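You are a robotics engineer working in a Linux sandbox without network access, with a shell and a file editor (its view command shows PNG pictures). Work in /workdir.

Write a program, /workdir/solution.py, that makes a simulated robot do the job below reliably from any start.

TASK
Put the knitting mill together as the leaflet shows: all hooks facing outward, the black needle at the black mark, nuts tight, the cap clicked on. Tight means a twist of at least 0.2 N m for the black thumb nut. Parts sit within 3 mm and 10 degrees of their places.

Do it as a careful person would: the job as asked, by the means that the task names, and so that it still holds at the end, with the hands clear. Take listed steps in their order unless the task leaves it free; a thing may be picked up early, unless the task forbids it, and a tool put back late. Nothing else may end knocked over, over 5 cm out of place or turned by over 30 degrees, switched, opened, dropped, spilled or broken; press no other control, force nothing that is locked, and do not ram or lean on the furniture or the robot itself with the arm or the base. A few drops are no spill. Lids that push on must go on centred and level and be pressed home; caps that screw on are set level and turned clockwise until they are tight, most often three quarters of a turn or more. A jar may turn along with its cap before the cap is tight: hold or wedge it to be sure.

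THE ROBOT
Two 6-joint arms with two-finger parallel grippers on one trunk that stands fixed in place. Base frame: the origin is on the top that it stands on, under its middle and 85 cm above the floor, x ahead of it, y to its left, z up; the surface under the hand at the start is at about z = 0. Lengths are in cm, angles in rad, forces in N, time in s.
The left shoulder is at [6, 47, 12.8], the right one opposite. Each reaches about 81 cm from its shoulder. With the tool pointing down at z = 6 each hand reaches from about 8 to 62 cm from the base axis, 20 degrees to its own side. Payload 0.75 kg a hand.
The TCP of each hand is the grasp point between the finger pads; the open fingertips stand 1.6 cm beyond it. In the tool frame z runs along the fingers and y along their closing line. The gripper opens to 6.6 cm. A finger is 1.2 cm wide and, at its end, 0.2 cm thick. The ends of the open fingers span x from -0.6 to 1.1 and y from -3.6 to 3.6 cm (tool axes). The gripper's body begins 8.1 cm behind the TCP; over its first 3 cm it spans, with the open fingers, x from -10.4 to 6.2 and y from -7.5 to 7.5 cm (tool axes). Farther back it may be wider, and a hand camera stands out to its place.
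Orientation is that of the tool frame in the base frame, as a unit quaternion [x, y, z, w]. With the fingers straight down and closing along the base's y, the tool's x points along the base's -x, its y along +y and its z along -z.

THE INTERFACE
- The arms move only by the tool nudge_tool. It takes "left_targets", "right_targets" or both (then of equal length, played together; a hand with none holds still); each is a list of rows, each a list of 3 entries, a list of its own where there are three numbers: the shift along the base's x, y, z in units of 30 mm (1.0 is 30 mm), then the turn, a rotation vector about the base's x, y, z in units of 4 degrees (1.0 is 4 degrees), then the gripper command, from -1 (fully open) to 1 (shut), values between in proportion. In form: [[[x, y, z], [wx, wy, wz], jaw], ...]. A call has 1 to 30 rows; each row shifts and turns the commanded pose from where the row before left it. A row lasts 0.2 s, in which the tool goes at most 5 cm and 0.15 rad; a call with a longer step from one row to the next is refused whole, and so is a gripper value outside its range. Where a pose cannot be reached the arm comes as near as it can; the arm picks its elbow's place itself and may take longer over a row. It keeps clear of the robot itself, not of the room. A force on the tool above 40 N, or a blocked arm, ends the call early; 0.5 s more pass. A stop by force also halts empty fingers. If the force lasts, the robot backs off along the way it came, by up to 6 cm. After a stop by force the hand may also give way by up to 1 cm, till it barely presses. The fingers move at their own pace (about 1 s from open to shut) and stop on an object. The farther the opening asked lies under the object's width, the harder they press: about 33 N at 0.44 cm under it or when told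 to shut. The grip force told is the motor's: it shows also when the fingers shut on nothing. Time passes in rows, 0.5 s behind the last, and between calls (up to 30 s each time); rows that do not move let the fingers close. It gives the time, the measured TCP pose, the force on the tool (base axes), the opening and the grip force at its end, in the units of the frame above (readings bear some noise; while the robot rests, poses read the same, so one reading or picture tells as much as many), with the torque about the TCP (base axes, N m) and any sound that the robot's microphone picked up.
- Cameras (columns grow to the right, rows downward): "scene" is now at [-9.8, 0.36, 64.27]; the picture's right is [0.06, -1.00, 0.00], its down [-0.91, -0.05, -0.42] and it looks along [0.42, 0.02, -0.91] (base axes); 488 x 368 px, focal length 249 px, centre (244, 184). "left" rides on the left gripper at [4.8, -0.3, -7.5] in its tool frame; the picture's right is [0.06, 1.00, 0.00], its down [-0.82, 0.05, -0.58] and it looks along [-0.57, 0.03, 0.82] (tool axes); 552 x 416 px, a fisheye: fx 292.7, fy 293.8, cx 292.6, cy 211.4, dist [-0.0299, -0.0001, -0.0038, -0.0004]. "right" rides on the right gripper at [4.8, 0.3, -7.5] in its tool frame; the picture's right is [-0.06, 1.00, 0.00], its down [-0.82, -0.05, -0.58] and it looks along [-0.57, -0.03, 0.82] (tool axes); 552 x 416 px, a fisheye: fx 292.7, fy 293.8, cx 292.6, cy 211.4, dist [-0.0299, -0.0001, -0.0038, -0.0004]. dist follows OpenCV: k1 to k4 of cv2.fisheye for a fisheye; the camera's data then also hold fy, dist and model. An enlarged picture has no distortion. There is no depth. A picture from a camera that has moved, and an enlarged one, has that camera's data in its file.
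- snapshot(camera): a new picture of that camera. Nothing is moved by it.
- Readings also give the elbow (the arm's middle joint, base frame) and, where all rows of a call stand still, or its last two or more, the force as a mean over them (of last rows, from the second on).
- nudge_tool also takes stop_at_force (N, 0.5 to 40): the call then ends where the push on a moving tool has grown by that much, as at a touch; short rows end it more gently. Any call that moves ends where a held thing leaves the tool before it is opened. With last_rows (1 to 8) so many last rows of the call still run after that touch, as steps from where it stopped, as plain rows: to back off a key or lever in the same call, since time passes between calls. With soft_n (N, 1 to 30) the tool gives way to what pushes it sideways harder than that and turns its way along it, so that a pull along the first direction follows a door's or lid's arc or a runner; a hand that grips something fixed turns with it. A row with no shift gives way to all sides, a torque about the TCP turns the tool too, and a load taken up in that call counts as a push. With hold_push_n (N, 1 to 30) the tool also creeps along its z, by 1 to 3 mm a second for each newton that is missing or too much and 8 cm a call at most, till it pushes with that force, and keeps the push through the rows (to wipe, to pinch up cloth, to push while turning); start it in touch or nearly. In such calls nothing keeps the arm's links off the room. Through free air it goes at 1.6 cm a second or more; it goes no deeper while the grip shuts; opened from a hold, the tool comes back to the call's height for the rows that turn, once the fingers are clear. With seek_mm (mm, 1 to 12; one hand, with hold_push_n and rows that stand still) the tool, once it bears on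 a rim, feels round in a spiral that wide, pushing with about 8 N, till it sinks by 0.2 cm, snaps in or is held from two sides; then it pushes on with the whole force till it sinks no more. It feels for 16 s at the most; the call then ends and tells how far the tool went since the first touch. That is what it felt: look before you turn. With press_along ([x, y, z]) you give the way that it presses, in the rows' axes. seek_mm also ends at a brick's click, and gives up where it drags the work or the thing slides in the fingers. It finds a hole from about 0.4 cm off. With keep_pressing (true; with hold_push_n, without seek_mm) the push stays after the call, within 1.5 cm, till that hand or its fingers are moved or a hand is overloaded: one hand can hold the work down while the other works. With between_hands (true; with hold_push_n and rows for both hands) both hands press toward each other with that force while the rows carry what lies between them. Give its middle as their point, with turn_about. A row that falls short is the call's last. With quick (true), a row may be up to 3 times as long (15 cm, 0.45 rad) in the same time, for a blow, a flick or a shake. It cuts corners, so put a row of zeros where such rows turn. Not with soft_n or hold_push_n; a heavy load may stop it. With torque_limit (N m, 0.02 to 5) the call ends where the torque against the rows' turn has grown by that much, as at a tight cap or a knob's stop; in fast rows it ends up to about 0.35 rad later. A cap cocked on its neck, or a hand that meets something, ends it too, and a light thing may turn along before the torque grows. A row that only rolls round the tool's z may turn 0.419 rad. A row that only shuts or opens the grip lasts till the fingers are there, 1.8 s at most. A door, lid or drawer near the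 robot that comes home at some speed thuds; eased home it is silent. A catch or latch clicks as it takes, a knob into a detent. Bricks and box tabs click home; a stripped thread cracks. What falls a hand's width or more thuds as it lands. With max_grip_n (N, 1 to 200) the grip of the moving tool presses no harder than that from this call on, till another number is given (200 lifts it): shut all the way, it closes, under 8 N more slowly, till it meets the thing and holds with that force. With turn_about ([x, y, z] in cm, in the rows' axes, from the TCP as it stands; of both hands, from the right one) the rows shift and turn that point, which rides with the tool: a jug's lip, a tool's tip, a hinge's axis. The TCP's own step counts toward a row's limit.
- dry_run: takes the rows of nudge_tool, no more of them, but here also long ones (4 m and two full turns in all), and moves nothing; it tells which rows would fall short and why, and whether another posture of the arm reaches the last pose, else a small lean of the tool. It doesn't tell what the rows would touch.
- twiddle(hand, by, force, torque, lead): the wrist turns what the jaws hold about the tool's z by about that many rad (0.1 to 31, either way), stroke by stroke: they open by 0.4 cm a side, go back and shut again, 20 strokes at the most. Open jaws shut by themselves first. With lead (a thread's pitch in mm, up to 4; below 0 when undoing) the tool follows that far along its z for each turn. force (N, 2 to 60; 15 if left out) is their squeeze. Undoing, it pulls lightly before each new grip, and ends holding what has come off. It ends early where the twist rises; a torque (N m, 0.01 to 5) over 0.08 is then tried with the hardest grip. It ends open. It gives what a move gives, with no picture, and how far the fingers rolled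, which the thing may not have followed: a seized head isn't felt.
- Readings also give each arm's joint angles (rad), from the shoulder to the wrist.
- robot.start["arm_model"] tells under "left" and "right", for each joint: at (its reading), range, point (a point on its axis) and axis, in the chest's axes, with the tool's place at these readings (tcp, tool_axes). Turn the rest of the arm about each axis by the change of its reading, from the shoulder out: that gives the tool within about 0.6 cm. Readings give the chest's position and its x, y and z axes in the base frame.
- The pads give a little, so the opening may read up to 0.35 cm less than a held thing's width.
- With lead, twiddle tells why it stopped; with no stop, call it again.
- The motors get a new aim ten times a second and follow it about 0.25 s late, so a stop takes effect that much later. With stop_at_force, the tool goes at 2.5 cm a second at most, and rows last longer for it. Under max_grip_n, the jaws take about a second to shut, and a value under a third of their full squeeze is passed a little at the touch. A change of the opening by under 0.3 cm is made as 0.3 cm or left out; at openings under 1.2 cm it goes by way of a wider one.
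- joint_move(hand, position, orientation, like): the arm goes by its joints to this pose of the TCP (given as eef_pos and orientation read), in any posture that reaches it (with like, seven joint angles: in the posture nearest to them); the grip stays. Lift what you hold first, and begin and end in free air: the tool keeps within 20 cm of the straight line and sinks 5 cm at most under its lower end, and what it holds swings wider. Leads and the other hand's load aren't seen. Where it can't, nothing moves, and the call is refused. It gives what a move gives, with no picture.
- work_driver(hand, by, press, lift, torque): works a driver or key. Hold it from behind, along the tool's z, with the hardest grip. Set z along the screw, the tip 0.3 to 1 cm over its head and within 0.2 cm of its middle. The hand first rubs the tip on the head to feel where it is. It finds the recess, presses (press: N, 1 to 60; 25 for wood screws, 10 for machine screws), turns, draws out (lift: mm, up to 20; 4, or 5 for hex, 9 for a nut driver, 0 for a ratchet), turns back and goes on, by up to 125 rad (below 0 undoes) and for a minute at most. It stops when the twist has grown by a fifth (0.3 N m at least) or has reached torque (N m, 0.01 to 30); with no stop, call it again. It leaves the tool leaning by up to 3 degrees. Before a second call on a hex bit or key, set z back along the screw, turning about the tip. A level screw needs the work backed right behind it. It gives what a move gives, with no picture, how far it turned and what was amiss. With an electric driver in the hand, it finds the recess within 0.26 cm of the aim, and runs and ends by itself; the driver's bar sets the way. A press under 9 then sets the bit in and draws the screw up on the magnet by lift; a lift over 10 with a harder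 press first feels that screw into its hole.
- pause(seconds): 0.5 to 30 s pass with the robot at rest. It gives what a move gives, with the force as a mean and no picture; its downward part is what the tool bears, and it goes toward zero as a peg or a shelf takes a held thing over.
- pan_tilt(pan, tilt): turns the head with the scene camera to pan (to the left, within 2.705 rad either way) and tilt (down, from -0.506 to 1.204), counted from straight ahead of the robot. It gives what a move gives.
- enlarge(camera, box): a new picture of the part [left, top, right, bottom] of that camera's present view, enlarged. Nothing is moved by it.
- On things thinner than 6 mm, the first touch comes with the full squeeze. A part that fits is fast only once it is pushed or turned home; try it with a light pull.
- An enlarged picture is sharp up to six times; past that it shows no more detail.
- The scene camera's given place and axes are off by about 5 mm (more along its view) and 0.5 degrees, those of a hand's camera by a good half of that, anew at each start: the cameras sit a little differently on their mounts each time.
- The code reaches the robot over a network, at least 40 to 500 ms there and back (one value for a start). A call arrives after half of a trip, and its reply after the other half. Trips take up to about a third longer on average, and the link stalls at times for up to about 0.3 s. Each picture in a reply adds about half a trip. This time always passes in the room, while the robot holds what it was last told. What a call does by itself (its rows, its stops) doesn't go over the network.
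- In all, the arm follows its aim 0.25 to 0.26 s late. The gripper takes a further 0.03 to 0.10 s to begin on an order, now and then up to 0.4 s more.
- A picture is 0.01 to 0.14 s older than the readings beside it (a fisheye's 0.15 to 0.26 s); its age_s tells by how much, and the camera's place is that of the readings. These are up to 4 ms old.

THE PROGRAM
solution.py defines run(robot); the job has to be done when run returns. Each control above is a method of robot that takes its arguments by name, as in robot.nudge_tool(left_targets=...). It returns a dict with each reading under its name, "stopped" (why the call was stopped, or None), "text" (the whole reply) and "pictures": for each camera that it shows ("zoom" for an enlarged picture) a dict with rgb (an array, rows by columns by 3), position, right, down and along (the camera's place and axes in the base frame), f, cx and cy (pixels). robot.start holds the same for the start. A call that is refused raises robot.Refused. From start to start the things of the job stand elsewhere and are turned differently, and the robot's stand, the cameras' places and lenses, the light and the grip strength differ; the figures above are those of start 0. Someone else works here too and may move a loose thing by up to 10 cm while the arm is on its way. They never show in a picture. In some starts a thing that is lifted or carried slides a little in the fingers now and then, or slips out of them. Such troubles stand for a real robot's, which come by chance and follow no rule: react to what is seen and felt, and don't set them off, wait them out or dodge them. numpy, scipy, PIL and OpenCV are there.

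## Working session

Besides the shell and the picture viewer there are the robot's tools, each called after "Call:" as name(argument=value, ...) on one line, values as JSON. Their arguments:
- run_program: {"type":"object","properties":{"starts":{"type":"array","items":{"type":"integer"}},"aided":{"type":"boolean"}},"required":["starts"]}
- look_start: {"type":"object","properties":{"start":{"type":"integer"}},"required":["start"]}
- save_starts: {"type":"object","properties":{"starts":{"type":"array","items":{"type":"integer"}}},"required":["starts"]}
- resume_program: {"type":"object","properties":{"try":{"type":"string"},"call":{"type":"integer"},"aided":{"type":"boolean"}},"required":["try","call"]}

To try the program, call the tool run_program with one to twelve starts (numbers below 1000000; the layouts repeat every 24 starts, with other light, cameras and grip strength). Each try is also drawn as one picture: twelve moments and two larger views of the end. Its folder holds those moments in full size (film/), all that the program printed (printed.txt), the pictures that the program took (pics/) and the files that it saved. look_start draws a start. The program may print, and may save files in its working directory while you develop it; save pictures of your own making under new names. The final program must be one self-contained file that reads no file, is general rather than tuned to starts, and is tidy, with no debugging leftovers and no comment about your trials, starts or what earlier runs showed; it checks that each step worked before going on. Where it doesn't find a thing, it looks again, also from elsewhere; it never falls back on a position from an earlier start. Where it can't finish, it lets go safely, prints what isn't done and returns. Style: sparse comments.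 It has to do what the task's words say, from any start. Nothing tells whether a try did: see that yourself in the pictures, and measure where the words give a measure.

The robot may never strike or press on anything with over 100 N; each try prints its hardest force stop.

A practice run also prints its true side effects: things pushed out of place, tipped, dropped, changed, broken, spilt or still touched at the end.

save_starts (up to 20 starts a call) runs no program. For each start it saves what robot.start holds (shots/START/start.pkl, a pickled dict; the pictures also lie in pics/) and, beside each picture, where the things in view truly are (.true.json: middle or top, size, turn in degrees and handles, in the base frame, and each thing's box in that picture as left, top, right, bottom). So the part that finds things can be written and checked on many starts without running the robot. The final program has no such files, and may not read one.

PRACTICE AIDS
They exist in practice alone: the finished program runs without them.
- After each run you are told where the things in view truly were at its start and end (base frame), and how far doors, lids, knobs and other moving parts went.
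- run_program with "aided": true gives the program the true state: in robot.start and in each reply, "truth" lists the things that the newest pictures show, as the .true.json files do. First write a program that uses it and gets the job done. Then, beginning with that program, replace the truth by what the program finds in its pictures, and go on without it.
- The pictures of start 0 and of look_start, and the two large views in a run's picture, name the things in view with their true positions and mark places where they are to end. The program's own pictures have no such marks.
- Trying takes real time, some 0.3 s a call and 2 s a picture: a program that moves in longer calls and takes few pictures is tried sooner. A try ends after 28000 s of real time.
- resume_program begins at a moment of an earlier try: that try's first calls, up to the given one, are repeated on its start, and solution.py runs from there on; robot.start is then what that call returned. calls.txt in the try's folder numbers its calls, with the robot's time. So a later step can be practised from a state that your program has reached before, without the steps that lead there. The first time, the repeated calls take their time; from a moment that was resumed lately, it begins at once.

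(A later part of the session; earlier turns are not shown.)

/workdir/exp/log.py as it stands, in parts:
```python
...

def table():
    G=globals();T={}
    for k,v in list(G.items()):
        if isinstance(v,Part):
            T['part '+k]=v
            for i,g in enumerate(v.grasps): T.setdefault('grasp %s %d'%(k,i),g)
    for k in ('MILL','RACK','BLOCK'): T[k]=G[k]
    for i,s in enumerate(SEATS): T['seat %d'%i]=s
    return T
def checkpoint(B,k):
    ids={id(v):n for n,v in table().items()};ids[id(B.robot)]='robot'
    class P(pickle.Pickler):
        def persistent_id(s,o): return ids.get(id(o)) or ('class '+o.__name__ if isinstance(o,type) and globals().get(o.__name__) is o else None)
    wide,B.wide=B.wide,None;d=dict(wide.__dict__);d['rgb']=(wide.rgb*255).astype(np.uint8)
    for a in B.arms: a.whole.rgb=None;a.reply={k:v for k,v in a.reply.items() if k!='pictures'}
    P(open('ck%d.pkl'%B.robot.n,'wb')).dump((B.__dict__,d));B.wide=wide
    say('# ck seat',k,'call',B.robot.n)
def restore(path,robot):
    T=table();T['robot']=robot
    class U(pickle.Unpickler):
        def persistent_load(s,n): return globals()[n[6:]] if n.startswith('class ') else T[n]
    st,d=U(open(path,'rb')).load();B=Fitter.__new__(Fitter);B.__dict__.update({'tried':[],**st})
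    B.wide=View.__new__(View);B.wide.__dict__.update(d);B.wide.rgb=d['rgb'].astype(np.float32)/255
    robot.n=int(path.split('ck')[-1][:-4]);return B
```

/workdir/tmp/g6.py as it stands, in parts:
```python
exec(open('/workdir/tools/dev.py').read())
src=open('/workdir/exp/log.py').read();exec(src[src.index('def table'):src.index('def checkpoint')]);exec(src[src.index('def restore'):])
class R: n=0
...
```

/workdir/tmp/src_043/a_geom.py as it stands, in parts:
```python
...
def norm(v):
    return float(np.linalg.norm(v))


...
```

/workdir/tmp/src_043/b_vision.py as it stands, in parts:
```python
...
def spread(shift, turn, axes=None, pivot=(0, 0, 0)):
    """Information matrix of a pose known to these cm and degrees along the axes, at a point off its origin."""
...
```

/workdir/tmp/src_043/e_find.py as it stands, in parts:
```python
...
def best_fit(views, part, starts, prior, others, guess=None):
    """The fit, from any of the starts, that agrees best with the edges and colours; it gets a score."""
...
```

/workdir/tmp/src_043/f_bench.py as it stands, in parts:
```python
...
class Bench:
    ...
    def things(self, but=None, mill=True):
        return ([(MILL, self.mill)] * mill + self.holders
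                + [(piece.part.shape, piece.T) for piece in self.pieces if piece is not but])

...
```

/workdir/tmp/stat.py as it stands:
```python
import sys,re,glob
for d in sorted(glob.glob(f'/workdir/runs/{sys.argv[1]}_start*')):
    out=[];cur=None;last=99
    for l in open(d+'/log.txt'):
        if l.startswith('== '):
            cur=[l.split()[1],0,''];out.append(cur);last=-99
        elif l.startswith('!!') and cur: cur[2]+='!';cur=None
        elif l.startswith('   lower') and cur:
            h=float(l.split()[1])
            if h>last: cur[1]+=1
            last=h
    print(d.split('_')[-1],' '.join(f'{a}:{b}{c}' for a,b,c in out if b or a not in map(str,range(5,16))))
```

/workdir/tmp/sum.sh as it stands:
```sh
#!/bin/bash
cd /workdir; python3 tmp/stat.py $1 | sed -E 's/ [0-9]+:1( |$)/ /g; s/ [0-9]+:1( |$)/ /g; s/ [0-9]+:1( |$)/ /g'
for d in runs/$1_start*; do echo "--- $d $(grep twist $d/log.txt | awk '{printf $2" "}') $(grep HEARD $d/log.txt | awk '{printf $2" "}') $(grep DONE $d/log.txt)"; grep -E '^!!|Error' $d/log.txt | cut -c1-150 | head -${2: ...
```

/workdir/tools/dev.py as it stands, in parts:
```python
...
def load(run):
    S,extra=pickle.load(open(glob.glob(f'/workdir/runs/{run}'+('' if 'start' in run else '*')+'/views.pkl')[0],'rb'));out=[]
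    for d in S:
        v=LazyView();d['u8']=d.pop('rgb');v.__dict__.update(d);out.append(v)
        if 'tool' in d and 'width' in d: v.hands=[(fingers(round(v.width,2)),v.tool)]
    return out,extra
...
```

Call:
run_program(starts=[31,37,38,39,40,41,42,43,49,53])

```text
start 31: the program ran to its end; ended at 1208 s after 729 calls; force stops 0; side effects: none; picture: runs/043_start31/film.png
truly, at the start (base frame, cm): yellow gear ring middle [22.8, 37.4, 1.3], turned 39.0 degrees; teal clamp ring middle [24.8, -24.0, 1.4], turned -50.0 degrees; blue hook needle middle [11.0, -14.2, 4.5], turned 180.0 degrees; blue hook needle middle [11.0, -17.8, 4.5], turned 180.0 degrees; blue hook needle middle [11.0, -21.4, 4.5], turned 180.0 degrees; blue hook needle middle [11.0, -25.0, 4.5], turned 180.0 degrees; blue hook needle middle [11.0, -28.6, 4.5], turned 180.0 degrees; blue hook needle middle [11.0, -32.2, 4.5], turned 180.0 degrees; blue hook needle middle [11.1, 32.2, 4.5], turned 180.0 degrees; white crank wheel middle [10.9, -2.8, 4.2], turned -90.0 degrees; green yarn guide middle [24.6, 15.3, 1.5], turned -111.0 degrees; orange row counter middle [2.1, 12.9, 1.1], turned -129.0 degrees; black thumb nut middle [11.1, 9.2, 1.7], turned -90.0 degrees; black thumb nut middle [11.1, 4.0, 1.7], turned -90.0 degrees; eyelet press lever middle [39.5, -48.0, 29.9], turned to -0.0 degrees (shut 0.0, open 50.0); eyelet press ram middle [42.0, -48.0, 10.9], slid to 0.0 (shut 0.0, open 2.2)
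truly, at the end (base frame, cm): yellow gear ring middle [23.7, 0.4, 3.0], turned -44.0 degrees; teal clamp ring middle [23.7, 0.2, 4.4], turned -62.0 degrees; black hook needle middle [18.7, 0.5, 8.1], turned 176.0 degrees; blue hook needle middle [26.4, 4.6, 8.1], turned 57.0 degrees; blue hook needle middle [28.2, 2.7, 8.1], turned 27.0 degrees; blue hook needle middle [28.8, 0.1, 8.1], turned -2.0 degrees; blue hook needle middle [28.0, -2.4, 8.1], turned -30.0 degrees; blue hook needle middle [26.0, -4.1, 8.1], turned -59.0 degrees; blue hook needle middle [23.5, -4.7, 8.1], turned -92.0 degrees; blue hook needle middle [21.0, -3.9, 8.1], turned -122.0 degrees; blue hook needle middle [19.2, -2.0, 8.1], turned -153.0 degrees; blue hook needle middle [19.5, 3.1, 8.1], turned 147.0 degrees; blue hook needle middle [21.3, 4.8, 8.1], turned 118.0 degrees; blue hook needle middle [23.9, 5.4, 8.1], turned 87.0 degrees; white crank wheel middle [17.4, -6.6, 5.6], turned -94.0 degrees; green yarn guide middle [30.2, 4.4, 6.6], turned 33.0 degrees
truly, parts that move: eyelet press lever turns from 0 (shut) to 50 (open) degrees: -0 at the start, -0 to -0 on the way, -0 at the end; eyelet press ram slides from 0 (shut) to 22 (open) mm: 0 at the start, 0 to 0 on the way, 0 at the end

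start 37: the program ran to its end; ended at 1462 s after 1433 calls; force stops 0; side effects: none; picture: runs/043_start37/film.png
truly, at the start (base frame, cm): yellow gear ring middle [21.2, 31.2, 1.6], turned -9.0 degrees; teal clamp ring middle [24.8, -24.0, 1.4], turned -50.0 degrees; black hook needle middle [11.0, 21.4, 4.5], turned -180.0 degrees; blue hook needle middle [11.0, 17.8, 4.5], turned -180.0 degrees; blue hook needle middle [11.0, 14.2, 4.5], turned -180.0 degrees; blue hook needle middle [11.0, -14.2, 4.5], turned -180.0 degrees; blue hook needle middle [11.0, -17.8, 4.5], turned -180.0 degrees; blue hook needle middle [11.0, -21.4, 4.5], turned -180.0 degrees; blue hook needle middle [11.0, -25.0, 4.5], turned -180.0 degrees; blue hook needle middle [11.0, -28.6, 4.5], turned -180.0 degrees; blue hook needle middle [11.0, -32.2, 4.5], turned -180.0 degrees; blue hook needle middle [11.0, 32.2, 4.5], turned -180.0 degrees; blue hook needle middle [11.0, 28.6, 4.5], turned -180.0 degrees; blue hook needle middle [11.0, 25.0, 4.5], turned -180.0 degrees; white crank wheel middle [10.9, -2.8, 4.2], turned -90.0 degrees; green yarn guide middle [36.1, 24.4, 1.1], turned -69.0 degrees
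truly, at the end (base frame, cm): yellow gear ring middle [23.5, 0.0, 3.0], turned 11.0 degrees; teal clamp ring middle [23.5, -0.1, 4.4], turned -63.0 degrees; black hook needle middle [18.5, 0.2, 8.1], turned 177.0 degrees; blue hook needle middle [26.3, 4.2, 8.1], turned 57.0 degrees; blue hook needle middle [28.0, 2.2, 8.1], turned 27.0 degrees; blue hook needle middle [28.6, -0.3, 8.1], turned -3.0 degrees; blue hook needle middle [27.8, -2.8, 8.1], turned -33.0 degrees; blue hook needle middle [25.9, -4.6, 8.1], turned -63.0 degrees; blue hook needle middle [23.3, -5.1, 8.1], turned -93.0 degrees; blue hook needle middle [20.8, -4.4, 8.1], turned -123.0 degrees; blue hook needle middle [19.0, -2.4, 8.1], turned -153.0 degrees; blue hook needle middle [19.2, 2.6, 8.1], turned 147.0 degrees; blue hook needle middle [21.2, 4.4, 8.1], turned 117.0 degrees; blue hook needle middle [23.7, 5.0, 8.1], turned 87.0 degrees; white crank wheel middle [17.2, -6.9, 5.6], turned -93.0 degrees; green yarn guide middle [36.2, 24.4, 1.1], turned -69.0 degrees
Traceback (most recent call last):
  File "solution.py", line 1906, in run
    try: body(B,robot)
         ~~~~^^^^^^^^^
  File "solution.py", line 1938, in body
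    B.assemble()
    ~~~~~~~~~~^^
  File "solution.py", line 1844, in assemble
    raise Trouble(f"the {seat.part.name} could not be fitted")
<run_path>.Trouble: the red cap could not be fitted

start 38: the program ran to its end; ended at 1573 s after 951 calls; force stops 0; side effects: none; picture: runs/043_start38/film.png
truly, at the start (base frame, cm): yellow gear ring middle [34.6, 27.7, 1.5], turned 45.0 degrees; teal clamp ring middle [24.8, -24.0, 1.4], turned -50.0 degrees; black hook needle middle [11.0, 21.4, 4.5], turned -180.0 degrees; blue hook needle middle [11.0, 17.8, 4.5], turned -180.0 degrees; blue hook needle middle [11.0, 14.2, 4.5], turned -180.0 degrees; blue hook needle middle [11.0, -28.6, 4.5], turned -180.0 degrees; blue hook needle middle [11.0, -32.2, 4.5], turned -180.0 degrees; blue hook needle middle [11.0, 32.2, 4.5], turned -180.0 degrees; blue hook needle middle [11.0, 28.6, 4.5], turned -180.0 degrees; blue hook needle middle [11.0, 25.0, 4.5], turned -180.0 degrees; white crank wheel middle [10.9, -2.8, 4.2], turned -90.0 degrees; green yarn guide middle [21.5, 22.9, 1.5], turned 38.0 degrees; orange row counter middle [1.7, 11.4, 1.1], turned -85.0 degrees; black thumb nut middle [11.1, 9.2, 1.7], turned -90.0 degrees; black thumb nut middle [11.1, 4.0, 1.7], turned -90.0 degrees; eyelet press lever middle [39.5, -48.0, 29.9], turned to -0.0 degrees (shut 0.0, open 50.0)
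truly, at the end (base frame, cm): yellow gear ring middle [23.8, -0.4, 3.0], turned 43.0 degrees; teal clamp ring middle [23.7, -0.3, 4.4], turned -62.0 degrees; black hook needle middle [19.2, -0.2, 8.1], turned -3.0 degrees; blue hook needle middle [26.3, 3.9, 8.1], turned 58.0 degrees; blue hook needle middle [28.2, 2.0, 8.1], turned 28.0 degrees; blue hook needle middle [28.7, -0.6, 8.1], turned -3.0 degrees; blue hook needle middle [28.0, -3.1, 8.1], turned -33.0 degrees; blue hook needle middle [26.0, -4.8, 8.1], turned -62.0 degrees; blue hook needle middle [23.5, -5.4, 8.1], turned -92.0 degrees; blue hook needle middle [21.0, -4.6, 8.1], turned -122.0 degrees; blue hook needle middle [19.2, -2.7, 8.1], turned -152.0 degrees; blue hook needle middle [19.4, 2.4, 8.1], turned 148.0 degrees; blue hook needle middle [21.4, 4.1, 8.1], turned 118.0 degrees; blue hook needle middle [23.9, 4.7, 8.1], turned 87.0 degrees; white crank wheel middle [17.4, -7.2, 5.6], turned -92.0 degrees; green yarn guide middle [30.2, 3.7, 6.6], turned 33.0 degrees
truly, parts that move: eyelet press lever turns from 0 (shut) to 50 (open) degrees: -0 at the start, -0 to -0 on the way, -0 at the end; work table second drawer slides from 0 (shut) to 296 (open) mm: 0 at the start, 0 to 0 on the way, 0 at the end

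start 39: the program ran to its end; ended at 1519 s after 807 calls; force stops 0; side effects: none; picture: runs/043_start39/film.png
truly, at the start (base frame, cm): yellow gear ring middle [23.1, 29.5, 1.6], turned 165.0 degrees; teal clamp ring middle [24.8, -24.0, 1.4], turned -50.0 degrees; black hook needle middle [11.0, 21.4, 4.5], turned -180.0 degrees; blue hook needle middle [11.0, 17.8, 4.5], turned -180.0 degrees; blue hook needle middle [11.0, 14.2, 4.5], turned -180.0 degrees; blue hook needle middle [11.0, -14.2, 4.5], turned -180.0 degrees; blue hook needle middle [11.0, -17.8, 4.5], turned -180.0 degrees; blue hook needle middle [11.0, -21.4, 4.5], turned -180.0 degrees; blue hook needle middle [11.0, -25.0, 4.5], turned -180.0 degrees; blue hook needle middle [11.0, -28.6, 4.5], turned -180.0 degrees; blue hook needle middle [11.0, -32.2, 4.5], turned -180.0 degrees; blue hook needle middle [11.0, 32.2, 4.5], turned -180.0 degrees; blue hook needle middle [11.0, 28.6, 4.5], turned -180.0 degrees; blue hook needle middle [11.0, 25.0, 4.5], turned -180.0 degrees; white crank wheel middle [10.9, -2.8, 4.2], turned -90.0 degrees; green yarn guide middle [35.6, 24.7, 1.3], turned 113.0 degrees
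truly, at the end (base frame, cm): yellow gear ring middle [23.8, 0.0, 3.0], turned -177.0 degrees; teal clamp ring middle [23.8, -0.1, 4.4], turned -61.0 degrees; black hook needle middle [18.7, 0.1, 8.1], turned 179.0 degrees; blue hook needle middle [26.3, 4.3, 8.1], turned 59.0 degrees; blue hook needle middle [28.1, 2.4, 8.1], turned 29.0 degrees; blue hook needle middle [28.7, -0.1, 8.1], turned -1.0 degrees; blue hook needle middle [28.1, -2.6, 8.1], turned -31.0 degrees; blue hook needle middle [26.1, -4.5, 8.1], turned -61.0 degrees; blue hook needle middle [23.7, -5.1, 8.1], turned -91.0 degrees; blue hook needle middle [21.1, -4.3, 8.1], turned -121.0 degrees; blue hook needle middle [19.3, -2.4, 8.1], turned -151.0 degrees; blue hook needle middle [19.4, 2.6, 8.1], turned 149.0 degrees; blue hook needle middle [21.3, 4.4, 8.1], turned 119.0 degrees; blue hook needle middle [23.8, 5.0, 8.1], turned 89.0 degrees; white crank wheel middle [17.6, -7.0, 5.6], turned -91.0 degrees; green yarn guide middle [30.1, 4.2, 6.6], turned 34.0 degrees

start 40: the program ran to its end; ended at 1267 s after 754 calls; force stops 0; side effects: none; picture: runs/043_start40/film.png
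truly, at the start (base frame, cm): yellow gear ring middle [24.8, 32.2, 1.6], turned 166.0 degrees; teal clamp ring middle [24.8, -24.0, 1.4], turned -50.0 degrees; black hook needle middle [11.0, 21.4, 4.5], turned -180.0 degrees; blue hook needle middle [11.0, 17.8, 4.5], turned -180.0 degrees; blue hook needle middle [11.0, 14.2, 4.5], turned -180.0 degrees; blue hook needle middle [11.0, -17.8, 4.5], turned -180.0 degrees; blue hook needle middle [11.0, -21.4, 4.5], turned -180.0 degrees; blue hook needle middle [11.0, -25.0, 4.5], turned -180.0 degrees; blue hook needle middle [11.0, -28.6, 4.5], turned -180.0 degrees; blue hook needle middle [11.0, -32.2, 4.5], turned -180.0 degrees; blue hook needle middle [11.0, 32.2, 4.5], turned -180.0 degrees; blue hook needle middle [11.0, 28.6, 4.5], turned -180.0 degrees; blue hook needle middle [11.0, 25.0, 4.5], turned -180.0 degrees; white crank wheel middle [10.9, -2.8, 4.2], turned -90.0 degrees; green yarn guide middle [36.8, 16.2, 1.2], turned -38.0 degrees; orange row counter middle [1.8, 11.8, 1.1], turned 13.0 degrees
truly, at the end (base frame, cm): yellow gear ring middle [23.9, 0.4, 3.0], turned -175.0 degrees; teal clamp ring middle [23.8, 0.4, 4.4], turned -63.0 degrees; black hook needle middle [18.8, 0.6, 8.1], turned 177.0 degrees; blue hook needle middle [26.5, 4.5, 8.1], turned 57.0 degrees; blue hook needle middle [28.3, 2.6, 8.1], turned 28.0 degrees; blue hook needle middle [28.9, 0.1, 8.1], turned -3.0 degrees; blue hook needle middle [28.0, -2.3, 8.1], turned -33.0 degrees; blue hook needle middle [26.1, -4.1, 8.1], turned -63.0 degrees; blue hook needle middle [23.6, -4.8, 8.1], turned -93.0 degrees; blue hook needle middle [21.1, -3.9, 8.1], turned -122.0 degrees; blue hook needle middle [19.3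, -1.9, 8.1], turned -153.0 degrees; blue hook needle middle [19.5, 3.0, 8.1], turned 147.0 degrees; blue hook needle middle [21.5, 4.8, 8.1], turned 118.0 degrees; blue hook needle middle [24.1, 5.4, 8.1], turned 87.0 degrees; white crank wheel middle [17.5, -6.5, 5.6], turned -92.0 degrees; green yarn guide middle [30.3, 4.5, 6.6], turned 32.0 degrees

start 41: the program ran to its end; ended at 1593 s after 787 calls; force stops 0; side effects: none; picture: runs/043_start41/film.png
truly, at the start (base frame, cm): yellow gear ring middle [23.0, 32.1, 1.6], turned -143.0 degrees; teal clamp ring middle [24.8, -24.0, 1.4], turned -50.0 degrees; black hook needle middle [11.0, 21.4, 4.5], turned 180.0 degrees; blue hook needle middle [11.0, 17.8, 4.5], turned 180.0 degrees; blue hook needle middle [11.0, -17.8, 4.5], turned 180.0 degrees; blue hook needle middle [11.0, -21.4, 4.5], turned 180.0 degrees; blue hook needle middle [11.0, -25.0, 4.5], turned 180.0 degrees; blue hook needle middle [11.0, -28.6, 4.5], turned 180.0 degrees; blue hook needle middle [11.0, -32.2, 4.5], turned 180.0 degrees; blue hook needle middle [11.0, 32.2, 4.5], turned 180.0 degrees; blue hook needle middle [11.0, 28.6, 4.5], turned 180.0 degrees; blue hook needle middle [11.0, 25.0, 4.5], turned 180.0 degrees; white crank wheel middle [10.9, -2.8, 4.2], turned -90.0 degrees; green yarn guide middle [22.9, 19.0, 1.5], turned 59.0 degrees; orange row counter middle [-0.1, 24.0, 1.1], turned -167.0 degrees; black thumb nut middle [11.1, 9.2, 1.7], turned -90.0 degrees
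truly, at the end (base frame, cm): yellow gear ring middle [23.5, 0.1, 3.0], turned 131.0 degrees; teal clamp ring middle [23.5, 0.0, 4.4], turned -63.0 degrees; black hook needle middle [18.5, 0.3, 8.1], turned 176.0 degrees; blue hook needle middle [26.3, 4.3, 8.1], turned 57.0 degrees; blue hook needle middle [28.1, 2.2, 8.1], turned 27.0 degrees; blue hook needle middle [28.5, -0.3, 8.1], turned -3.0 degrees; blue hook needle middle [27.8, -2.8, 8.1], turned -34.0 degrees; blue hook needle middle [25.8, -4.5, 8.1], turned -63.0 degrees; blue hook needle middle [23.2, -5.0, 8.1], turned -93.0 degrees; blue hook needle middle [20.7, -4.2, 8.1], turned -124.0 degrees; blue hook needle middle [19.0, -2.2, 8.1], turned -153.0 degrees; blue hook needle middle [19.3, 2.8, 8.1], turned 147.0 degrees; blue hook needle middle [21.2, 4.5, 8.1], turned 117.0 degrees; blue hook needle middle [23.8, 5.1, 8.1], turned 87.0 degrees; white crank wheel middle [17.2, -6.7, 5.6], turned -95.0 degrees; green yarn guide middle [30.0, 4.0, 6.5], turned 32.0 degrees

start 42: the program ran to its end; ended at 1173 s after 707 calls; force stops 0; side effects: none; picture: runs/043_start42/film.png
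truly, at the start (base frame, cm): yellow gear ring middle [32.4, 26.1, 1.6], turned -82.0 degrees; teal clamp ring middle [24.8, -24.0, 1.4], turned -50.0 degrees; black hook needle middle [11.0, 21.4, 4.5], turned 180.0 degrees; blue hook needle middle [11.0, 17.8, 4.5], turned 180.0 degrees; blue hook needle middle [11.0, 14.2, 4.5], turned 180.0 degrees; blue hook needle middle [11.0, -14.2, 4.5], turned 180.0 degrees; blue hook needle middle [11.0, -17.8, 4.5], turned 180.0 degrees; blue hook needle middle [11.0, -21.4, 4.5], turned 180.0 degrees; blue hook needle middle [11.0, -25.0, 4.5], turned 180.0 degrees; blue hook needle middle [11.0, -28.6, 4.5], turned 180.0 degrees; blue hook needle middle [11.0, -32.2, 4.5], turned 180.0 degrees; blue hook needle middle [11.0, 32.2, 4.5], turned 180.0 degrees; blue hook needle middle [11.0, 28.6, 4.5], turned 180.0 degrees; blue hook needle middle [11.0, 25.0, 4.5], turned 180.0 degrees; white crank wheel middle [10.9, -2.8, 4.2], turned -90.0 degrees; green yarn guide middle [35.6, 14.2, 0.8], turned -155.0 degrees
truly, at the end (base frame, cm): yellow gear ring middle [24.0, 0.1, 3.0], turned -164.0 degrees; teal clamp ring middle [24.0, 0.2, 4.4], turned -62.0 degrees; black hook needle middle [18.9, 0.3, 8.1], turned 178.0 degrees; blue hook needle middle [26.7, 4.3, 8.1], turned 58.0 degrees; blue hook needle middle [28.4, 2.6, 8.1], turned 28.0 degrees; blue hook needle middle [29.0, 0.0, 8.1], turned -2.0 degrees; blue hook needle middle [28.2, -2.6, 8.1], turned -32.0 degrees; blue hook needle middle [26.3, -4.4, 8.1], turned -62.0 degrees; blue hook needle middle [23.8, -4.9, 8.1], turned -92.0 degrees; blue hook needle middle [21.3, -4.2, 8.1], turned -122.0 degrees; blue hook needle middle [19.5, -2.2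, 8.1], turned -152.0 degrees; blue hook needle middle [19.7, 2.8, 8.1], turned 148.0 degrees; blue hook needle middle [21.6, 4.6, 8.1], turned 118.0 degrees; blue hook needle middle [24.2, 5.2, 8.1], turned 88.0 degrees; white crank wheel middle [17.7, -6.8, 5.6], turned -92.0 degrees; green yarn guide middle [30.3, 4.2, 6.5], turned 33.0 degrees

start 43: the program ran to its end; ended at 1480 s after 735 calls; force stops 0; side effects: none; picture: runs/043_start43/film.png
truly, at the start (base frame, cm): yellow gear ring middle [31.4, 29.2, 1.5], turned 96.0 degrees; teal clamp ring middle [24.8, -24.0, 1.4], turned -50.0 degrees; black hook needle middle [11.0, 21.4, 4.5], turned -180.0 degrees; blue hook needle middle [11.0, 17.8, 4.5], turned -180.0 degrees; blue hook needle middle [11.0, 14.2, 4.5], turned -180.0 degrees; blue hook needle middle [11.0, -14.2, 4.5], turned -180.0 degrees; blue hook needle middle [11.0, -17.8, 4.5], turned -180.0 degrees; blue hook needle middle [11.0, -21.4, 4.5], turned -180.0 degrees; blue hook needle middle [11.0, -25.0, 4.5], turned -180.0 degrees; blue hook needle middle [11.0, -28.6, 4.5], turned -180.0 degrees; blue hook needle middle [11.0, -32.2, 4.5], turned -180.0 degrees; blue hook needle middle [11.0, 32.2, 4.5], turned -180.0 degrees; blue hook needle middle [11.0, 28.6, 4.5], turned -180.0 degrees; blue hook needle middle [11.0, 25.0, 4.5], turned -180.0 degrees; white crank wheel middle [10.9, -2.8, 4.2], turned -90.0 degrees; green yarn guide middle [21.9, 17.2, 1.5], turned 171.0 degrees
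truly, at the end (base frame, cm): yellow gear ring middle [23.9, 0.1, 3.0], turned 93.0 degrees; teal clamp ring middle [23.9, 0.1, 4.4], turned -61.0 degrees; black hook needle middle [18.9, 0.2, 8.1], turned 178.0 degrees; blue hook needle middle [26.6, 4.3, 8.1], turned 58.0 degrees; blue hook needle middle [28.4, 2.4, 8.1], turned 28.0 degrees; blue hook needle middle [28.9, -0.2, 8.1], turned -2.0 degrees; blue hook needle middle [28.2, -2.6, 8.1], turned -32.0 degrees; blue hook needle middle [26.3, -4.4, 8.1], turned -62.0 degrees; blue hook needle middle [23.8, -5.1, 8.1], turned -92.0 degrees; blue hook needle middle [21.3, -4.2, 8.1], turned -122.0 degrees; blue hook needle middle [19.5, -2.3, 8.1], turned -151.0 degrees; blue hook needle middle [19.6, 2.7, 8.1], turned 148.0 degrees; blue hook needle middle [21.5, 4.4, 8.1], turned 118.0 degrees; blue hook needle middle [24.0, 5.0, 8.1], turned 88.0 degrees; white crank wheel middle [17.7, -7.0, 5.6], turned -92.0 degrees; green yarn guide middle [30.3, 4.1, 6.5], turned 33.0 degrees

start 49: the program ran to its end; ended at 1272 s after 700 calls; force stops 0; side effects: none; picture: runs/043_start49/film.png
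truly, at the start (base frame, cm): yellow gear ring middle [29.7, 35.4, 1.3], turned -26.0 degrees; teal clamp ring middle [24.8, -24.0, 1.4], turned -50.0 degrees; black hook needle middle [11.0, 21.4, 4.5], turned -180.0 degrees; blue hook needle middle [11.0, -21.4, 4.5], turned -180.0 degrees; blue hook needle middle [11.0, -25.0, 4.5], turned -180.0 degrees; blue hook needle middle [11.0, -28.6, 4.5], turned -180.0 degrees; blue hook needle middle [11.0, -32.2, 4.5], turned -180.0 degrees; blue hook needle middle [11.0, 32.2, 4.5], turned -180.0 degrees; blue hook needle middle [11.0, 28.6, 4.5], turned -180.0 degrees; blue hook needle middle [11.0, 25.0, 4.5], turned -180.0 degrees; white crank wheel middle [10.9, -2.8, 4.2], turned -90.0 degrees; green yarn guide middle [36.3, 14.9, 1.2], turned -28.0 degrees; orange row counter middle [0.2, 20.7, 1.1], turned -176.0 degrees; black thumb nut middle [11.1, 9.2, 1.7], turned -90.0 degrees; black thumb nut middle [11.1, 4.0, 1.7], turned -90.0 degrees; eyelet press lever middle [39.5, -48.0, 29.9], turned to -0.0 degrees (shut 0.0, open 50.0)
truly, at the end (base frame, cm): yellow gear ring middle [23.6, -0.2, 3.0], turned -48.0 degrees; teal clamp ring middle [23.7, -0.1, 4.4], turned -62.0 degrees; black hook needle middle [18.6, 0.0, 8.1], turned 177.0 degrees; blue hook needle middle [26.3, 4.1, 8.1], turned 58.0 degrees; blue hook needle middle [28.1, 2.1, 8.1], turned 26.0 degrees; blue hook needle middle [28.7, -0.4, 8.1], turned -2.0 degrees; blue hook needle middle [27.9, -2.9, 8.1], turned -33.0 degrees; blue hook needle middle [26.0, -4.6, 8.1], turned -63.0 degrees; blue hook needle middle [23.4, -5.2, 8.1], turned -92.0 degrees; blue hook needle middle [20.9, -4.4, 8.1], turned -122.0 degrees; blue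 hook needle middle [19.2, -2.5, 8.1], turned -152.0 degrees; blue hook needle middle [19.4, 2.5, 8.1], turned 147.0 degrees; blue hook needle middle [21.3, 4.3, 8.1], turned 118.0 degrees; blue hook needle middle [23.9, 4.8, 8.1], turned 87.0 degrees; white crank wheel middle [17.3, -7.0, 5.6], turned -94.0 degrees; green yarn guide middle [30.2, 3.9, 6.6], turned 33.0 degrees
truly, parts that move: eyelet press lever turns from 0 (shut) to 50 (open) degrees: -0 at the start, -0 to -0 on the way, -0 at the end

start 53: the program ran to its end; ended at 1316 s after 761 calls; force stops 0; side effects: none; picture: runs/043_start53/film.png
truly, at the start (base frame, cm): yellow gear ring middle [26.3, 34.4, 1.6], turned 64.0 degrees; teal clamp ring middle [24.8, -24.0, 1.4], turned -50.0 degrees; black hook needle middle [11.0, 21.4, 4.5], turned 180.0 degrees; blue hook needle middle [11.0, 17.8, 4.5], turned 180.0 degrees; blue hook needle middle [11.0, 14.2, 4.5], turned 180.0 degrees; blue hook needle middle [11.0, -14.2, 4.5], turned 180.0 degrees; blue hook needle middle [11.0, -17.8, 4.5], turned 180.0 degrees; blue hook needle middle [11.0, -21.4, 4.5], turned 180.0 degrees; blue hook needle middle [11.0, -25.0, 4.5], turned 180.0 degrees; blue hook needle middle [11.0, -28.6, 4.5], turned 180.0 degrees; blue hook needle middle [11.0, -32.2, 4.5], turned 180.0 degrees; blue hook needle middle [11.0, 32.2, 4.5], turned 180.0 degrees; blue hook needle middle [11.0, 28.6, 4.5], turned 180.0 degrees; blue hook needle middle [11.0, 25.0, 4.5], turned 180.0 degrees; white crank wheel middle [10.9, -2.8, 4.2], turned -90.0 degrees; green yarn guide middle [19.3, 14.8, 1.5], turned -91.0 degrees
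truly, at the end (base frame, cm): yellow gear ring middle [23.7, 0.0, 3.0], turned -18.0 degrees; teal clamp ring middle [23.7, -0.1, 4.4], turned -63.0 degrees; black hook needle middle [18.6, 0.1, 8.1], turned 177.0 degrees; blue hook needle middle [26.4, 4.2, 8.1], turned 57.0 degrees; blue hook needle middle [28.1, 2.2, 8.1], turned 27.0 degrees; blue hook needle middle [28.7, -0.4, 8.1], turned -3.0 degrees; blue hook needle middle [27.9, -2.8, 8.1], turned -33.0 degrees; blue hook needle middle [26.0, -4.6, 8.1], turned -63.0 degrees; blue hook needle middle [23.4, -5.1, 8.1], turned -93.0 degrees; blue hook needle middle [20.9, -4.3, 8.1], turned -123.0 degrees; blue hook needle middle [19.2, -2.4, 8.1], turned -153.0 degrees; blue hook needle middle [19.4, 2.7, 8.1], turned 147.0 degrees; blue hook needle middle [21.4, 4.4, 8.1], turned 117.0 degrees; blue hook needle middle [23.9, 4.9, 8.1], turned 87.0 degrees; white crank wheel middle [17.3, -6.9, 5.6], turned -93.0 degrees; green yarn guide middle [30.1, 4.0, 6.5], turned 32.0 degrees
```

```bash
cd /workdir && tmp/sum.sh 043 10; echo; grep -h margin runs/043_start*/log.txt | grep -oE 'margin \[np.float64\([-0-9.]+' | sed 's/.*(//' | sort -n | head -20 | paste -sd' '
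```

```text
start31 7:1 15:1 
start37 0:0! 7:1 15:1 17:0!
start38 4:2! 11:1 17:0 17:0 18:6! 
start39 1:2 9:1 17:0! 17:0! 18:2 
start40 7:1 15:1 18:2 19:0 19:0 
start41 0:0! 2:1! 10:1 16:0! 
start42 7:1 15:1 19:0 
start43 7:1 12:2 19:1
start49 7:1 15:1 19:0 19:0 
start53 2:2 6:2 14:1 19:0! 
--- runs/043_start31 0.29 0.30  snap  DONE 0 t 1203.6 calls 727
--- runs/043_start37 0.26 0.25 0.25 0.27 0.26   
!! the left arm was stopped on its way: stopped in row 4 (left hand): the held thing left the tool; the commanded pose is now the measured one t 118.4
!! the red cap is not where it was t 1241.3 call 788 [[], []]
!! no grip is found for the red cap t 1254.6 call 873 [[], []]
!! no grip is found for the red cap t 1254.6 call 953 [[], []]
!! no grip is found for the red cap t 1254.6 call 1033 [[], []]
!! no grip is found for the red cap t 1254.6 call 1113 [[], []]
!! no grip is found for the red cap t 1254.6 call 1193 [[], []]
!! no grip is found for the red cap t 1254.6 call 1273 [[], []]
!! no grip is found for the red cap t 1254.6 call 1353 [[], []]
!! no grip is found for the red cap t 1254.6 call 1433 [[], []]
--- runs/043_start38 0.32 0.31  snap  DONE 0 t 1567.8 calls 949
!! the black needle is not on its seat t 624.0 call 342 [[], []]
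!! the orange row counter does not go in t 1388.2 call 834 [[], []]
--- runs/043_start39 0.29 0.31  snap  DONE 0 t 1513.0 calls 805
!! the red cap is not where it was t 1216.9 call 632 [[], []]
!! the right hand met something on its way down t 1252.5 call 650 [[], ['right hand out of reach, approached as far as the arm can: row 1 (row 1: the 
--- runs/043_start40 0.29 0.31  snap  DONE 0 t 1262.7 calls 752
--- runs/043_start41 0.31 0.30  snap  DONE 0 t 1586.2 calls 785
!! the yellow gear ring slipped from the fingers t 142.1 call 56 [['stopped in row 6 (left hand): the held thing left the tool; the commanded pose is 
!! the nut is not on its stud t 427.1 call 190 [[], []]
!! the white crank wheel slipped from the fingers t 1294.7 call 634 [[], ['stopped in row 6 (right hand): the held thing left the tool; the commanded 
--- runs/043_start42 0.32 0.30  snap  DONE 0 t 1168.8 calls 705
--- runs/043_start43 0.32 0.29  snap  DONE 0 t 1472.8 calls 733
--- runs/043_start49 0.36 0.30  snap  DONE 0 t 1267.0 calls 698
--- runs/043_start53 0.30 0.33  snap  DONE 0 t 1312.1 calls 759
!! the fingers did not get round the green yarn guide t 1255.1 call 719 [[], []]

-0.09 -0.05 -0.05 -0.03 -0.02 -0.02 -0.02 -0.01 -0.01 -0.01 -0.0 0.0 0.0 0.01 0.02 0.02 0.03 0.03 0.03 0.03
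```

```bash
cd /workdir && awk '/^== 4 /{f=1} /^== 5 /{f=0} f' runs/043_start38/log.txt | grep -vE 'sink|review blue' | cut -c1-170 | head -120; ls -la runs/043_start38/views.pkl runs/043_start37/views.pkl
```

```text
== 4 black needle left cost 0.70 t 579.1 call 314  yaw/lean [(0, 0), (-2, 0)]
   [55 black needle]
  inspect 0.82 0.70 0.94 [ 0.1 -0.3  0.1  0.  -0.3  0.5]
  at grasp [ 1.2 -0.1 -0.7 -0.  -0.1  0.4]
  width 0.51 [ 1.2  0.2 -0.9  0.  -0.1  0.3]
   [56 wide]
   [57 black needle]
   mill 0.62 n 548 [-0.2  0.3  0.4 -0.1  0.3 -0.1]
  in hand 0.65 0.62 [ 0.3 -0.3  0.2 -0.1  0.   1.4] slid 0.71 [ 1.2 -0.   3.2  0.2 -1.4 -0.2] width 0.51
   lower 2.25 [-0.3 -2.5 26.1 -0.3  0.1 -0.2] [5.2, -18.9, 2.8] []
   lower 1.15 [ 0.7 -6.  25.8 -1.5 -0.3  0.1] [1.4, -8.8, 21.7] []
   [58 stuck]
   [59 wide]
   [60 black needle]
   mill 0.62 n 566 [ 0.1  0.1  0.5 -0.1  0.1 -0.1]
  in hand 0.76 0.85 [ 0.9 -0.9 -0.2 -0.7 -0.9  0.1] slid 0.76 [ 0.9 -0.9 -0.5 -0.7 -0.9 -0. ] width 0.51
   lower 2.25 [-0.2 -0.5 22.1  0.3  0.   0.3] [0.9, -2.6, 5.0] []
   lower 1.15 [-0.1 -0.6 11.2 -0.1  0.  -0.1] [1.9, -8.7, -0.8] []
   lower 0.00 [ 0.3  0.7 -0.5  0.1  0.   0.3] [0.7, -0.2, 4.6] []
   lower -0.30 [ 0.2 -0.6 -0.8 -0.2 -0.   0.1] [3.6, -10.8, 15.7] []
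   [61 black needle]
  check 0.56 0.58 0.88 [-0.2  0.4 -0.8  0.6 -0.7  0.6] margin [np.float64(-0.09)]
!! the black needle is not on its seat t 624.0 call 342 [[], []]
# ck seat 4 call 342
   [62 scene]
   [63 scene]
  track 0.68 [ 0.  -0.1  0.  -0.   0.   0. ]
   [64 scene]
  review black needle 0.67 0.44 [-0.   0.2  0.   0.  -0.  -0.8]
  review yellow gear ring 0.25 0.29 [ 0.4  0.3  0.2 -0.2  0.3 -0. ]
  review teal clamp ring 0.59 0.65 [ 0.4  0.6 -0.2 -0.3 -0.5  0.4]
  review black thumb nut 0.90 0.77 [-0.3 -0.7 -0.2 -0.   0.1 -0.2]
  review black thumb nut 0.84 0.72 [ 0.3 -0.3  0.4 -0.  -0.  -0.2]
   [65 scene]
  rack 0.55 [10.92 22.84] uuuuu
   [66 scene]
  rack 0.55 [ 10.81 -23.6 ] uuuuuu
   [67 scene]
  spot white crank wheel 0.83 [10.49 -3.14  4.09]
   [68 scene]
  spot red cap 0.92 [10.68 -9.78  1.59]
   [69 scene]
  spot green yarn guide 0.97 [21.06 22.48  1.72]
white crank wheel [113.5 -30.1   9.    0.3  -0.5 -87. ]
red cap [118.4 -96.2   9.   -0.   -0.1   2.4]
green yarn guide [ 189.9  270.2   15.   -38.6  103.4 -104.4]
# ck seat 4 call 354
== 4 black needle right cost 0.99 t 633.1 call 354  yaw/lean [(178, 4), (-2, 0)]
   [70 black needle]
  inspect 0.51 0.44 0.91 [ 0.2  1.4  0.1  1.2  1.5 -0.8]
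  at grasp [ 0.4 -0.3  0.4  0.1 -0.1  0.1]
  width 0.53 [ 0.3 -0.9 -1.  -0.  -0.   0.1]
   [71 wide]
   [72 black needle]
   mill 0.62 n 559 [ 0.3 -0.3  0.2 -0.1  0.1  0.1]
  in hand 0.60 0.45 [ 2.4  0.2  1.6  0.1 -1.5  1.6] slid 0.67 [ 3.5  0.   6.2  0.2  0.2 -0.6] width 0.53
   lower 2.25 [-0.4  0.9 23.8  0.3  0.   0. ] [-2.8, -1.1, 3.4] []
   lower 1.15 [-0.4  0.2 13.5  0.3  0.1  0.1] [0.2, 1.2, 4.0] []
   lower 0.00 [ 0.4  1.2  6.9  0.7 -0.1  0.1] [1.9, 3.0, 10.2] []
   lower -0.30 [ 0.9  1.5  4.7  0.9 -0.2  0.2] [1.6, 3.2, 12.3] []
   lower -0.60 [ 1.2  1.6  1.9  0.7 -0.2  0.2] [1.0, 1.7, 10.3] []
   [73 black needle]
  check 0.59 0.63 0.86 [ 0.8  0.1 -0.2 -0.5  3.2 -0.6] margin [np.float64(-0.02)]
# ck seat 5 call 383
-rw-r--r-- 1 agent agent 128621058 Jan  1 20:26 runs/043_start37/views.pkl
-rw-r--r-- 1 agent agent 159029731 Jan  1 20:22 runs/043_start38/views.pkl
```

```bash
cd /workdir && for d in runs/043_start*; do echo $d $(grep -B1 margin $d/log.txt | grep -A1 needle | grep -oE 'margin \[np.float64\([-0-9.]+' | sed 's/.*(//' | paste -sd' '); done; cat > tmp/k2.py <<'P'
exec(open('/workdir/tools/dev.py').read())
src=open('/workdir/exp/log.py').read();exec(src[src.index('def table'):src.index('def checkpoint')]);exec(src[src.index('def restore'):])
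class R: n=0
import re
for d in sys.argv[1:]:
    A,_=load(d[5:]);L=open(d+'/log.txt').read().split('\n');out=[];ck=None
    for j,l in enumerate(L):
        m=re.match(r'# ck seat \d+ call (\d+)',l)
        if m: ck=m[1]
        m=re.match(r' +\[(\d+) (bl\w+ needle)\]',l)
        if m and L[j+1].startswith('  inspect'):
            B=restore(f'{d}/ck{ck}.pkl',R());v=A[int(m[1])]
            pc=min(B.pieces,key=lambda p:norm(p.T[:3,3]-v.T0[:3,3]));others=B.things(pc)
            sc=[best_fit([v],pc.part,[v.T0@k],spread([0.12, 0.12, 0.05], [0.7, 0.7, 2], pivot=6 * Z),others).score for k in pc.part.keys]
            out.append('%.2f'%(sc[0]-sc[1]))
    print(d[5:],' '.join(out),flush=True)
P
timeout 550 python3 tmp/k2.py runs/043_start*
```

```text
runs/043_start31 -0.05 0.08 -0.01 0.05 0.12 0.17 0.18 0.28 0.19 0.14 -0.0 -0.02
runs/043_start37 0.03 0.06 0.14 0.08 0.05 0.05 0.05 0.1 0.12 0.16 0.12 0.09
runs/043_start38 -0.09 -0.02 0.11 0.12 0.08 0.2 0.16 0.18 0.1 0.14 0.06 0.11 0.19
runs/043_start39 0.05 0.13 0.13 0.19 0.01 0.09 0.06 0.11 0.15 0.16 0.05 0.05
runs/043_start40 0.14 -0.01 0.17 0.13 0.15 -0.01 0.16 0.17 0.18 0.18 0.19 0.04
runs/043_start41 0.1 0.16 0.03 0.06 0.24 0.0 0.11 0.16 0.1 0.16 0.14 0.11
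runs/043_start42 0.08 0.11 0.02 0.06 0.09 0.03 0.0 0.16 0.16 0.15 0.17 0.13
runs/043_start43 0.02 -0.02 0.09 0.04 0.17 0.11 0.05 0.15 0.13 0.19 0.05 0.16
runs/043_start49 -0.03 0.06 0.06 0.03 0.12 0.08 0.09 0.11 0.17 0.18 0.22 0.15
runs/043_start53 -0.05 0.2 0.15 0.08 0.11 0.11 0.14 0.18 0.12 0.19 0.19 0.17
043_start31 0.19 0.30 0.29 0.27 0.26 0.17 0.20 0.19 0.13 0.21 0.25 0.24
043_start37 0.14 0.25 0.20 0.24 0.28 0.29 0.19 0.21 0.26 0.21 0.28 0.23
043_start38 0.35 0.00 0.22 0.22 0.20 0.23 0.21 0.26 0.26 0.30 0.23 0.29 0.20
043_start39 0.15 0.24 0.22 0.22 0.24 0.23 0.23 0.21 0.23 0.22 0.26 0.18
043_start40 0.16 0.26 0.20 0.22 0.19 0.20 0.26 0.25 0.24 0.23 0.26 0.28
043_start41 0.14 0.20 0.23 0.21 0.22 0.22 0.22 0.22 0.19 0.22 0.18 0.17
043_start42 0.11 0.17 0.21 0.17 0.14 0.18 0.28 0.18 0.28 0.25 0.28 0.24
043_start43 0.18 0.24 0.22 0.29 0.21 0.32 0.21 0.21 0.26 0.24 0.29 0.22
043_start49 0.16 0.16 0.20 0.17 0.15 0.16 0.23 0.17 0.14 0.18 0.23 0.14
043_start53 0.16 0.17 0.24 0.29 0.26 0.26 0.24 0.17 0.29 0.22 0.23 0.24
```

```bash
cd /workdir && awk '/^== 16 /{f=1} f' runs/043_start37/log.txt | grep -vE 'sink|review blue|scene\]|meets robot' | cut -c1-190 | head -90; grep -c 'meets robot' runs/043_start37/log.txt; sed -n 1,40p runs/043_start37/log.txt | grep -E '^(red|orange|green|white|black|yellow|teal)|spot red'
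```

```text
== 16 white crank wheel right cost 0.76 t 1185.9 call 755  yaw/lean [(-147, 1), (-152, 0)]
   [117 white crank wheel]
  leaning 0.74 against 0.74
  rival 0.73 against 0.74
  inspect 0.74 0.52 0.79 [-0.4  0.3  0.3 -0.4  1.2 -2.9]
  at grasp [-0.   0.8  0.1 -0.   0.3  0. ]
  width 5.22 [-0.   0.8 -0.1 -0.   0.3  0. ]
   [118 wide]
   [119 white crank wheel]
   mill 0.69 n 195 [-0.5 -0.5 -1.8 -0.5  0.6 -0. ]
  in hand 0.39 0.39 [ 0.2  0.2  0.3  0.2 -0.3 -0.1] slid 0.39 [ 0.2  0.2  0.3  0.2 -0.3 -0.1] width 5.22
   lower 5.10 [-1.3  0.5 53.   0.1  0.  -0.1] [0.7, 3.4, 6.0] []
   lower 4.00 [-0.3  0.2 41.4  0.1 -0.2 -0.1] [0.2, 2.2, 5.5] []
   lower 2.90 [-0.4  0.4 30.7  0.1 -0.2 -0.1] [0.9, 2.8, 4.7] []
   lower 1.80 [ 0.3  1.  18.6 -0.  -0.1 -0.2] [-0.5, 1.2, 4.4] []
   lower 0.70 [ 0.2  1.   8.2 -0.1 -0.  -0.2] [0.1, 1.1, 5.5] []
   lower 0.00 [ 0.2  1.1  0.7 -0.1 -0.  -0.2] [-0.6, 2.5, 5.6] []
   lower -0.30 [ 0.2  1.3  0.2  0.1 -0.1 -0.2] [1.5, 6.3, 16.4] []
   [120 white crank wheel]
  check 0.56 0.52 0.49 [ 0.5  1.1  0.3  0.2 -0.6 -0.8] margin []
# ck seat 17 call 785
== 17 red cap right cost 0.30 t 1235.6 call 786  yaw/lean [(-170, 0), (78, 0)]
   [121 red cap]
  inspect 0.00 0.00 0.00 [-0.   0.   0.1  0.2  0.3 -0. ]
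!! the red cap is not where it was t 1241.3 call 788 [[], []]
# ck seat 17 call 788
  track 0.67 [ 0.1 -0.   0.  -0.   0.   0. ]
  review black needle 0.95 0.43 [-0.3  0.7 -0.1  0.4 -0.4 -0.3]
  review yellow gear ring 0.34 0.28 [ 0.4 -0.9  0.2  0.4  0.1  0.1]
  review teal clamp ring 0.63 0.64 [ 0.8 -0.4  0.  -0.2 -0.8 -0.2]
  review white crank wheel 0.71 0.73 [ 0.1  0.7 -0.5  0.  -0.5  0.6]
  review black thumb nut 0.91 0.78 [-0.3 -1.  -0.2  0.   0.2 -0.3]
  review black thumb nut 0.93 0.71 [ 0.1  0.4  0.2 -0.2  0.2 -0.2]
  rack 0.59 [11.22 23.  ] 
  rack 0.68 [ 11.41 -23.3 ] 
  spot red cap 0.89 [11.72  0.2   1.51]
  spot orange row counter 0.94 [ 3.42 15.87  1.35]
  spot green yarn guide 0.97 [36.26 24.38  0.94]
red cap [121.4  -0.9   9.    0.1  -0.2   2.3]
orange row counter [ 33.3 153.3  -0.2   0.9  -0.9  18.7]
green yarn guide [400.  257.1   4.8 -50.5 -81.3  88.4]
# ck seat 17 call 801
!! no grip is found for the red cap t 1254.6 call 873 [[], []]
# ck seat 17 call 873
  track 0.67 [-0. -0. -0. -0.  0.  0.]
  review black needle 0.95 0.43 [-0.2  0.7 -0.1  0.4 -0.4 -0.3]
  review yellow gear ring 0.36 0.30 [ 0.6 -0.5  0.2  0.2  0.2  0.1]
  review teal clamp ring 0.62 0.64 [ 0.8 -0.3 -0.  -0.2 -0.8 -0.1]
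  review white crank wheel 0.70 0.72 [ 0.2  0.6 -0.5 -0.2 -0.7  0.3]
  review black thumb nut 0.92 0.79 [-0.3 -1.  -0.2  0.1  0.2 -0.3]
  review black thumb nut 0.93 0.71 [ 0.1  0.4  0.2 -0.2  0.2 -0.2]
  rack 0.59 [11.22 23.  ] 
  rack 0.68 [ 11.41 -23.3 ] 
  spot red cap 0.89 [11.72  0.2   1.51]
  spot orange row counter 0.94 [ 3.42 15.87  1.35]
  spot green yarn guide 0.97 [36.25 24.38  0.94]
red cap [121.4  -0.9   9.    0.1  -0.2   2.3]
orange row counter [ 33.3 153.3  -0.2   0.9  -0.8  18.7]
green yarn guide [400.  257.1   4.8 -50.5 -81.4  88.4]
# ck seat 17 call 881
!! no grip is found for the red cap t 1254.6 call 953 [[], []]
# ck seat 17 call 953
  track 0.67 [-0. -0.  0. -0.  0.  0.]
  review black needle 0.95 0.43 [-0.2  0.7 -0.1  0.4 -0.4 -0.3]
  review yellow gear ring 0.40 0.33 [ 1.  -0.7  0.4  0.3  0.6 -0.1]
  review teal clamp ring 0.62 0.64 [ 0.8 -0.3 -0.  -0.2 -0.7 -0.1]
  review white crank wheel 0.71 0.75 [ 0.3  1.  -0.5  0.5 -0.7  0.5]
  review black thumb nut 0.92 0.78 [-0.3 -1.  -0.2  0.   0.2 -0.2]
  review black thumb nut 0.93 0.71 [ 0.2  0.4  0.2 -0.2  0.2 -0.2]
  rack 0.59 [11.22 23.  ] 
  rack 0.68 [ 11.41 -23.3 ] 
  spot red cap 0.89 [11.72  0.2   1.51]
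  spot orange row counter 0.94 [ 3.42 15.88  1.34]
  spot green yarn guide 0.96 [36.24 24.36  0.97]
red cap [121.4  -0.9   9.    0.1  -0.2   2.2]
orange row counter [ 33.3 153.3  -0.2   0.9  -0.9  18.7]
green yarn guide [400.  257.1   4.8 -50.5 -81.3  88.4]
# ck seat 17 call 961
!! no grip is found for the red cap t 1254.6 call 1033 [[], []]
# ck seat 17 call 1033
  track 0.67 [-0. -0. -0. -0.  0. -0.]
  review black needle 0.95 0.43 [-0.2  0.6 -0.1  0.4 -0.4 -0.3]
  review yellow gear ring 0.44 0.31 [ 1.6 -0.1  0.7  0.1  1.3 -0. ]
  review teal clamp ring 0.62 0.64 [ 0.8 -0.3 -0.1 -0.2 -0.6 -0.2]
  review white crank wheel 0.70 0.74 [ 0.3  1.  -0.5  0.4 -0.7  0.7]
  review black thumb nut 0.92 0.78 [-0.3 -1.  -0.2  0.   0.2 -0.2]
  review black thumb nut 0.93 0.71 [ 0.1  0.4  0.2 -0.2  0.2 -0.2]
  rack 0.59 [11.22 23.  ] 
  rack 0.68 [ 11.41 -23.3 ] 
  spot red cap 0.89 [11.72  0.2   1.52]
577
  spot red cap 0.91 [11.23 -9.56  1.53]
yellow gear ring [211.7 310.8   9.3  -0.5  -0.6  -0.2]
teal clamp ring [ 249.6 -240.5    8.5   -0.5   -0.2  130.1]
white crank wheel [109.7 -27.7   8.7   1.3  -0.7 -86.4]
red cap [111.6 -94.    8.9  -0.2  -0.2  -0.2]
orange row counter [ 35.5 161.3  -0.2   0.9  -1.   16.2]
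green yarn guide [405.3 249.    4.8 -52.1 -79.6  86.4]
black thumb nut [110.9  91.4   9.    0.1  -0.    1.4]
black thumb nut [111.   39.5   9.   -0.2  -0.   29.4]
```

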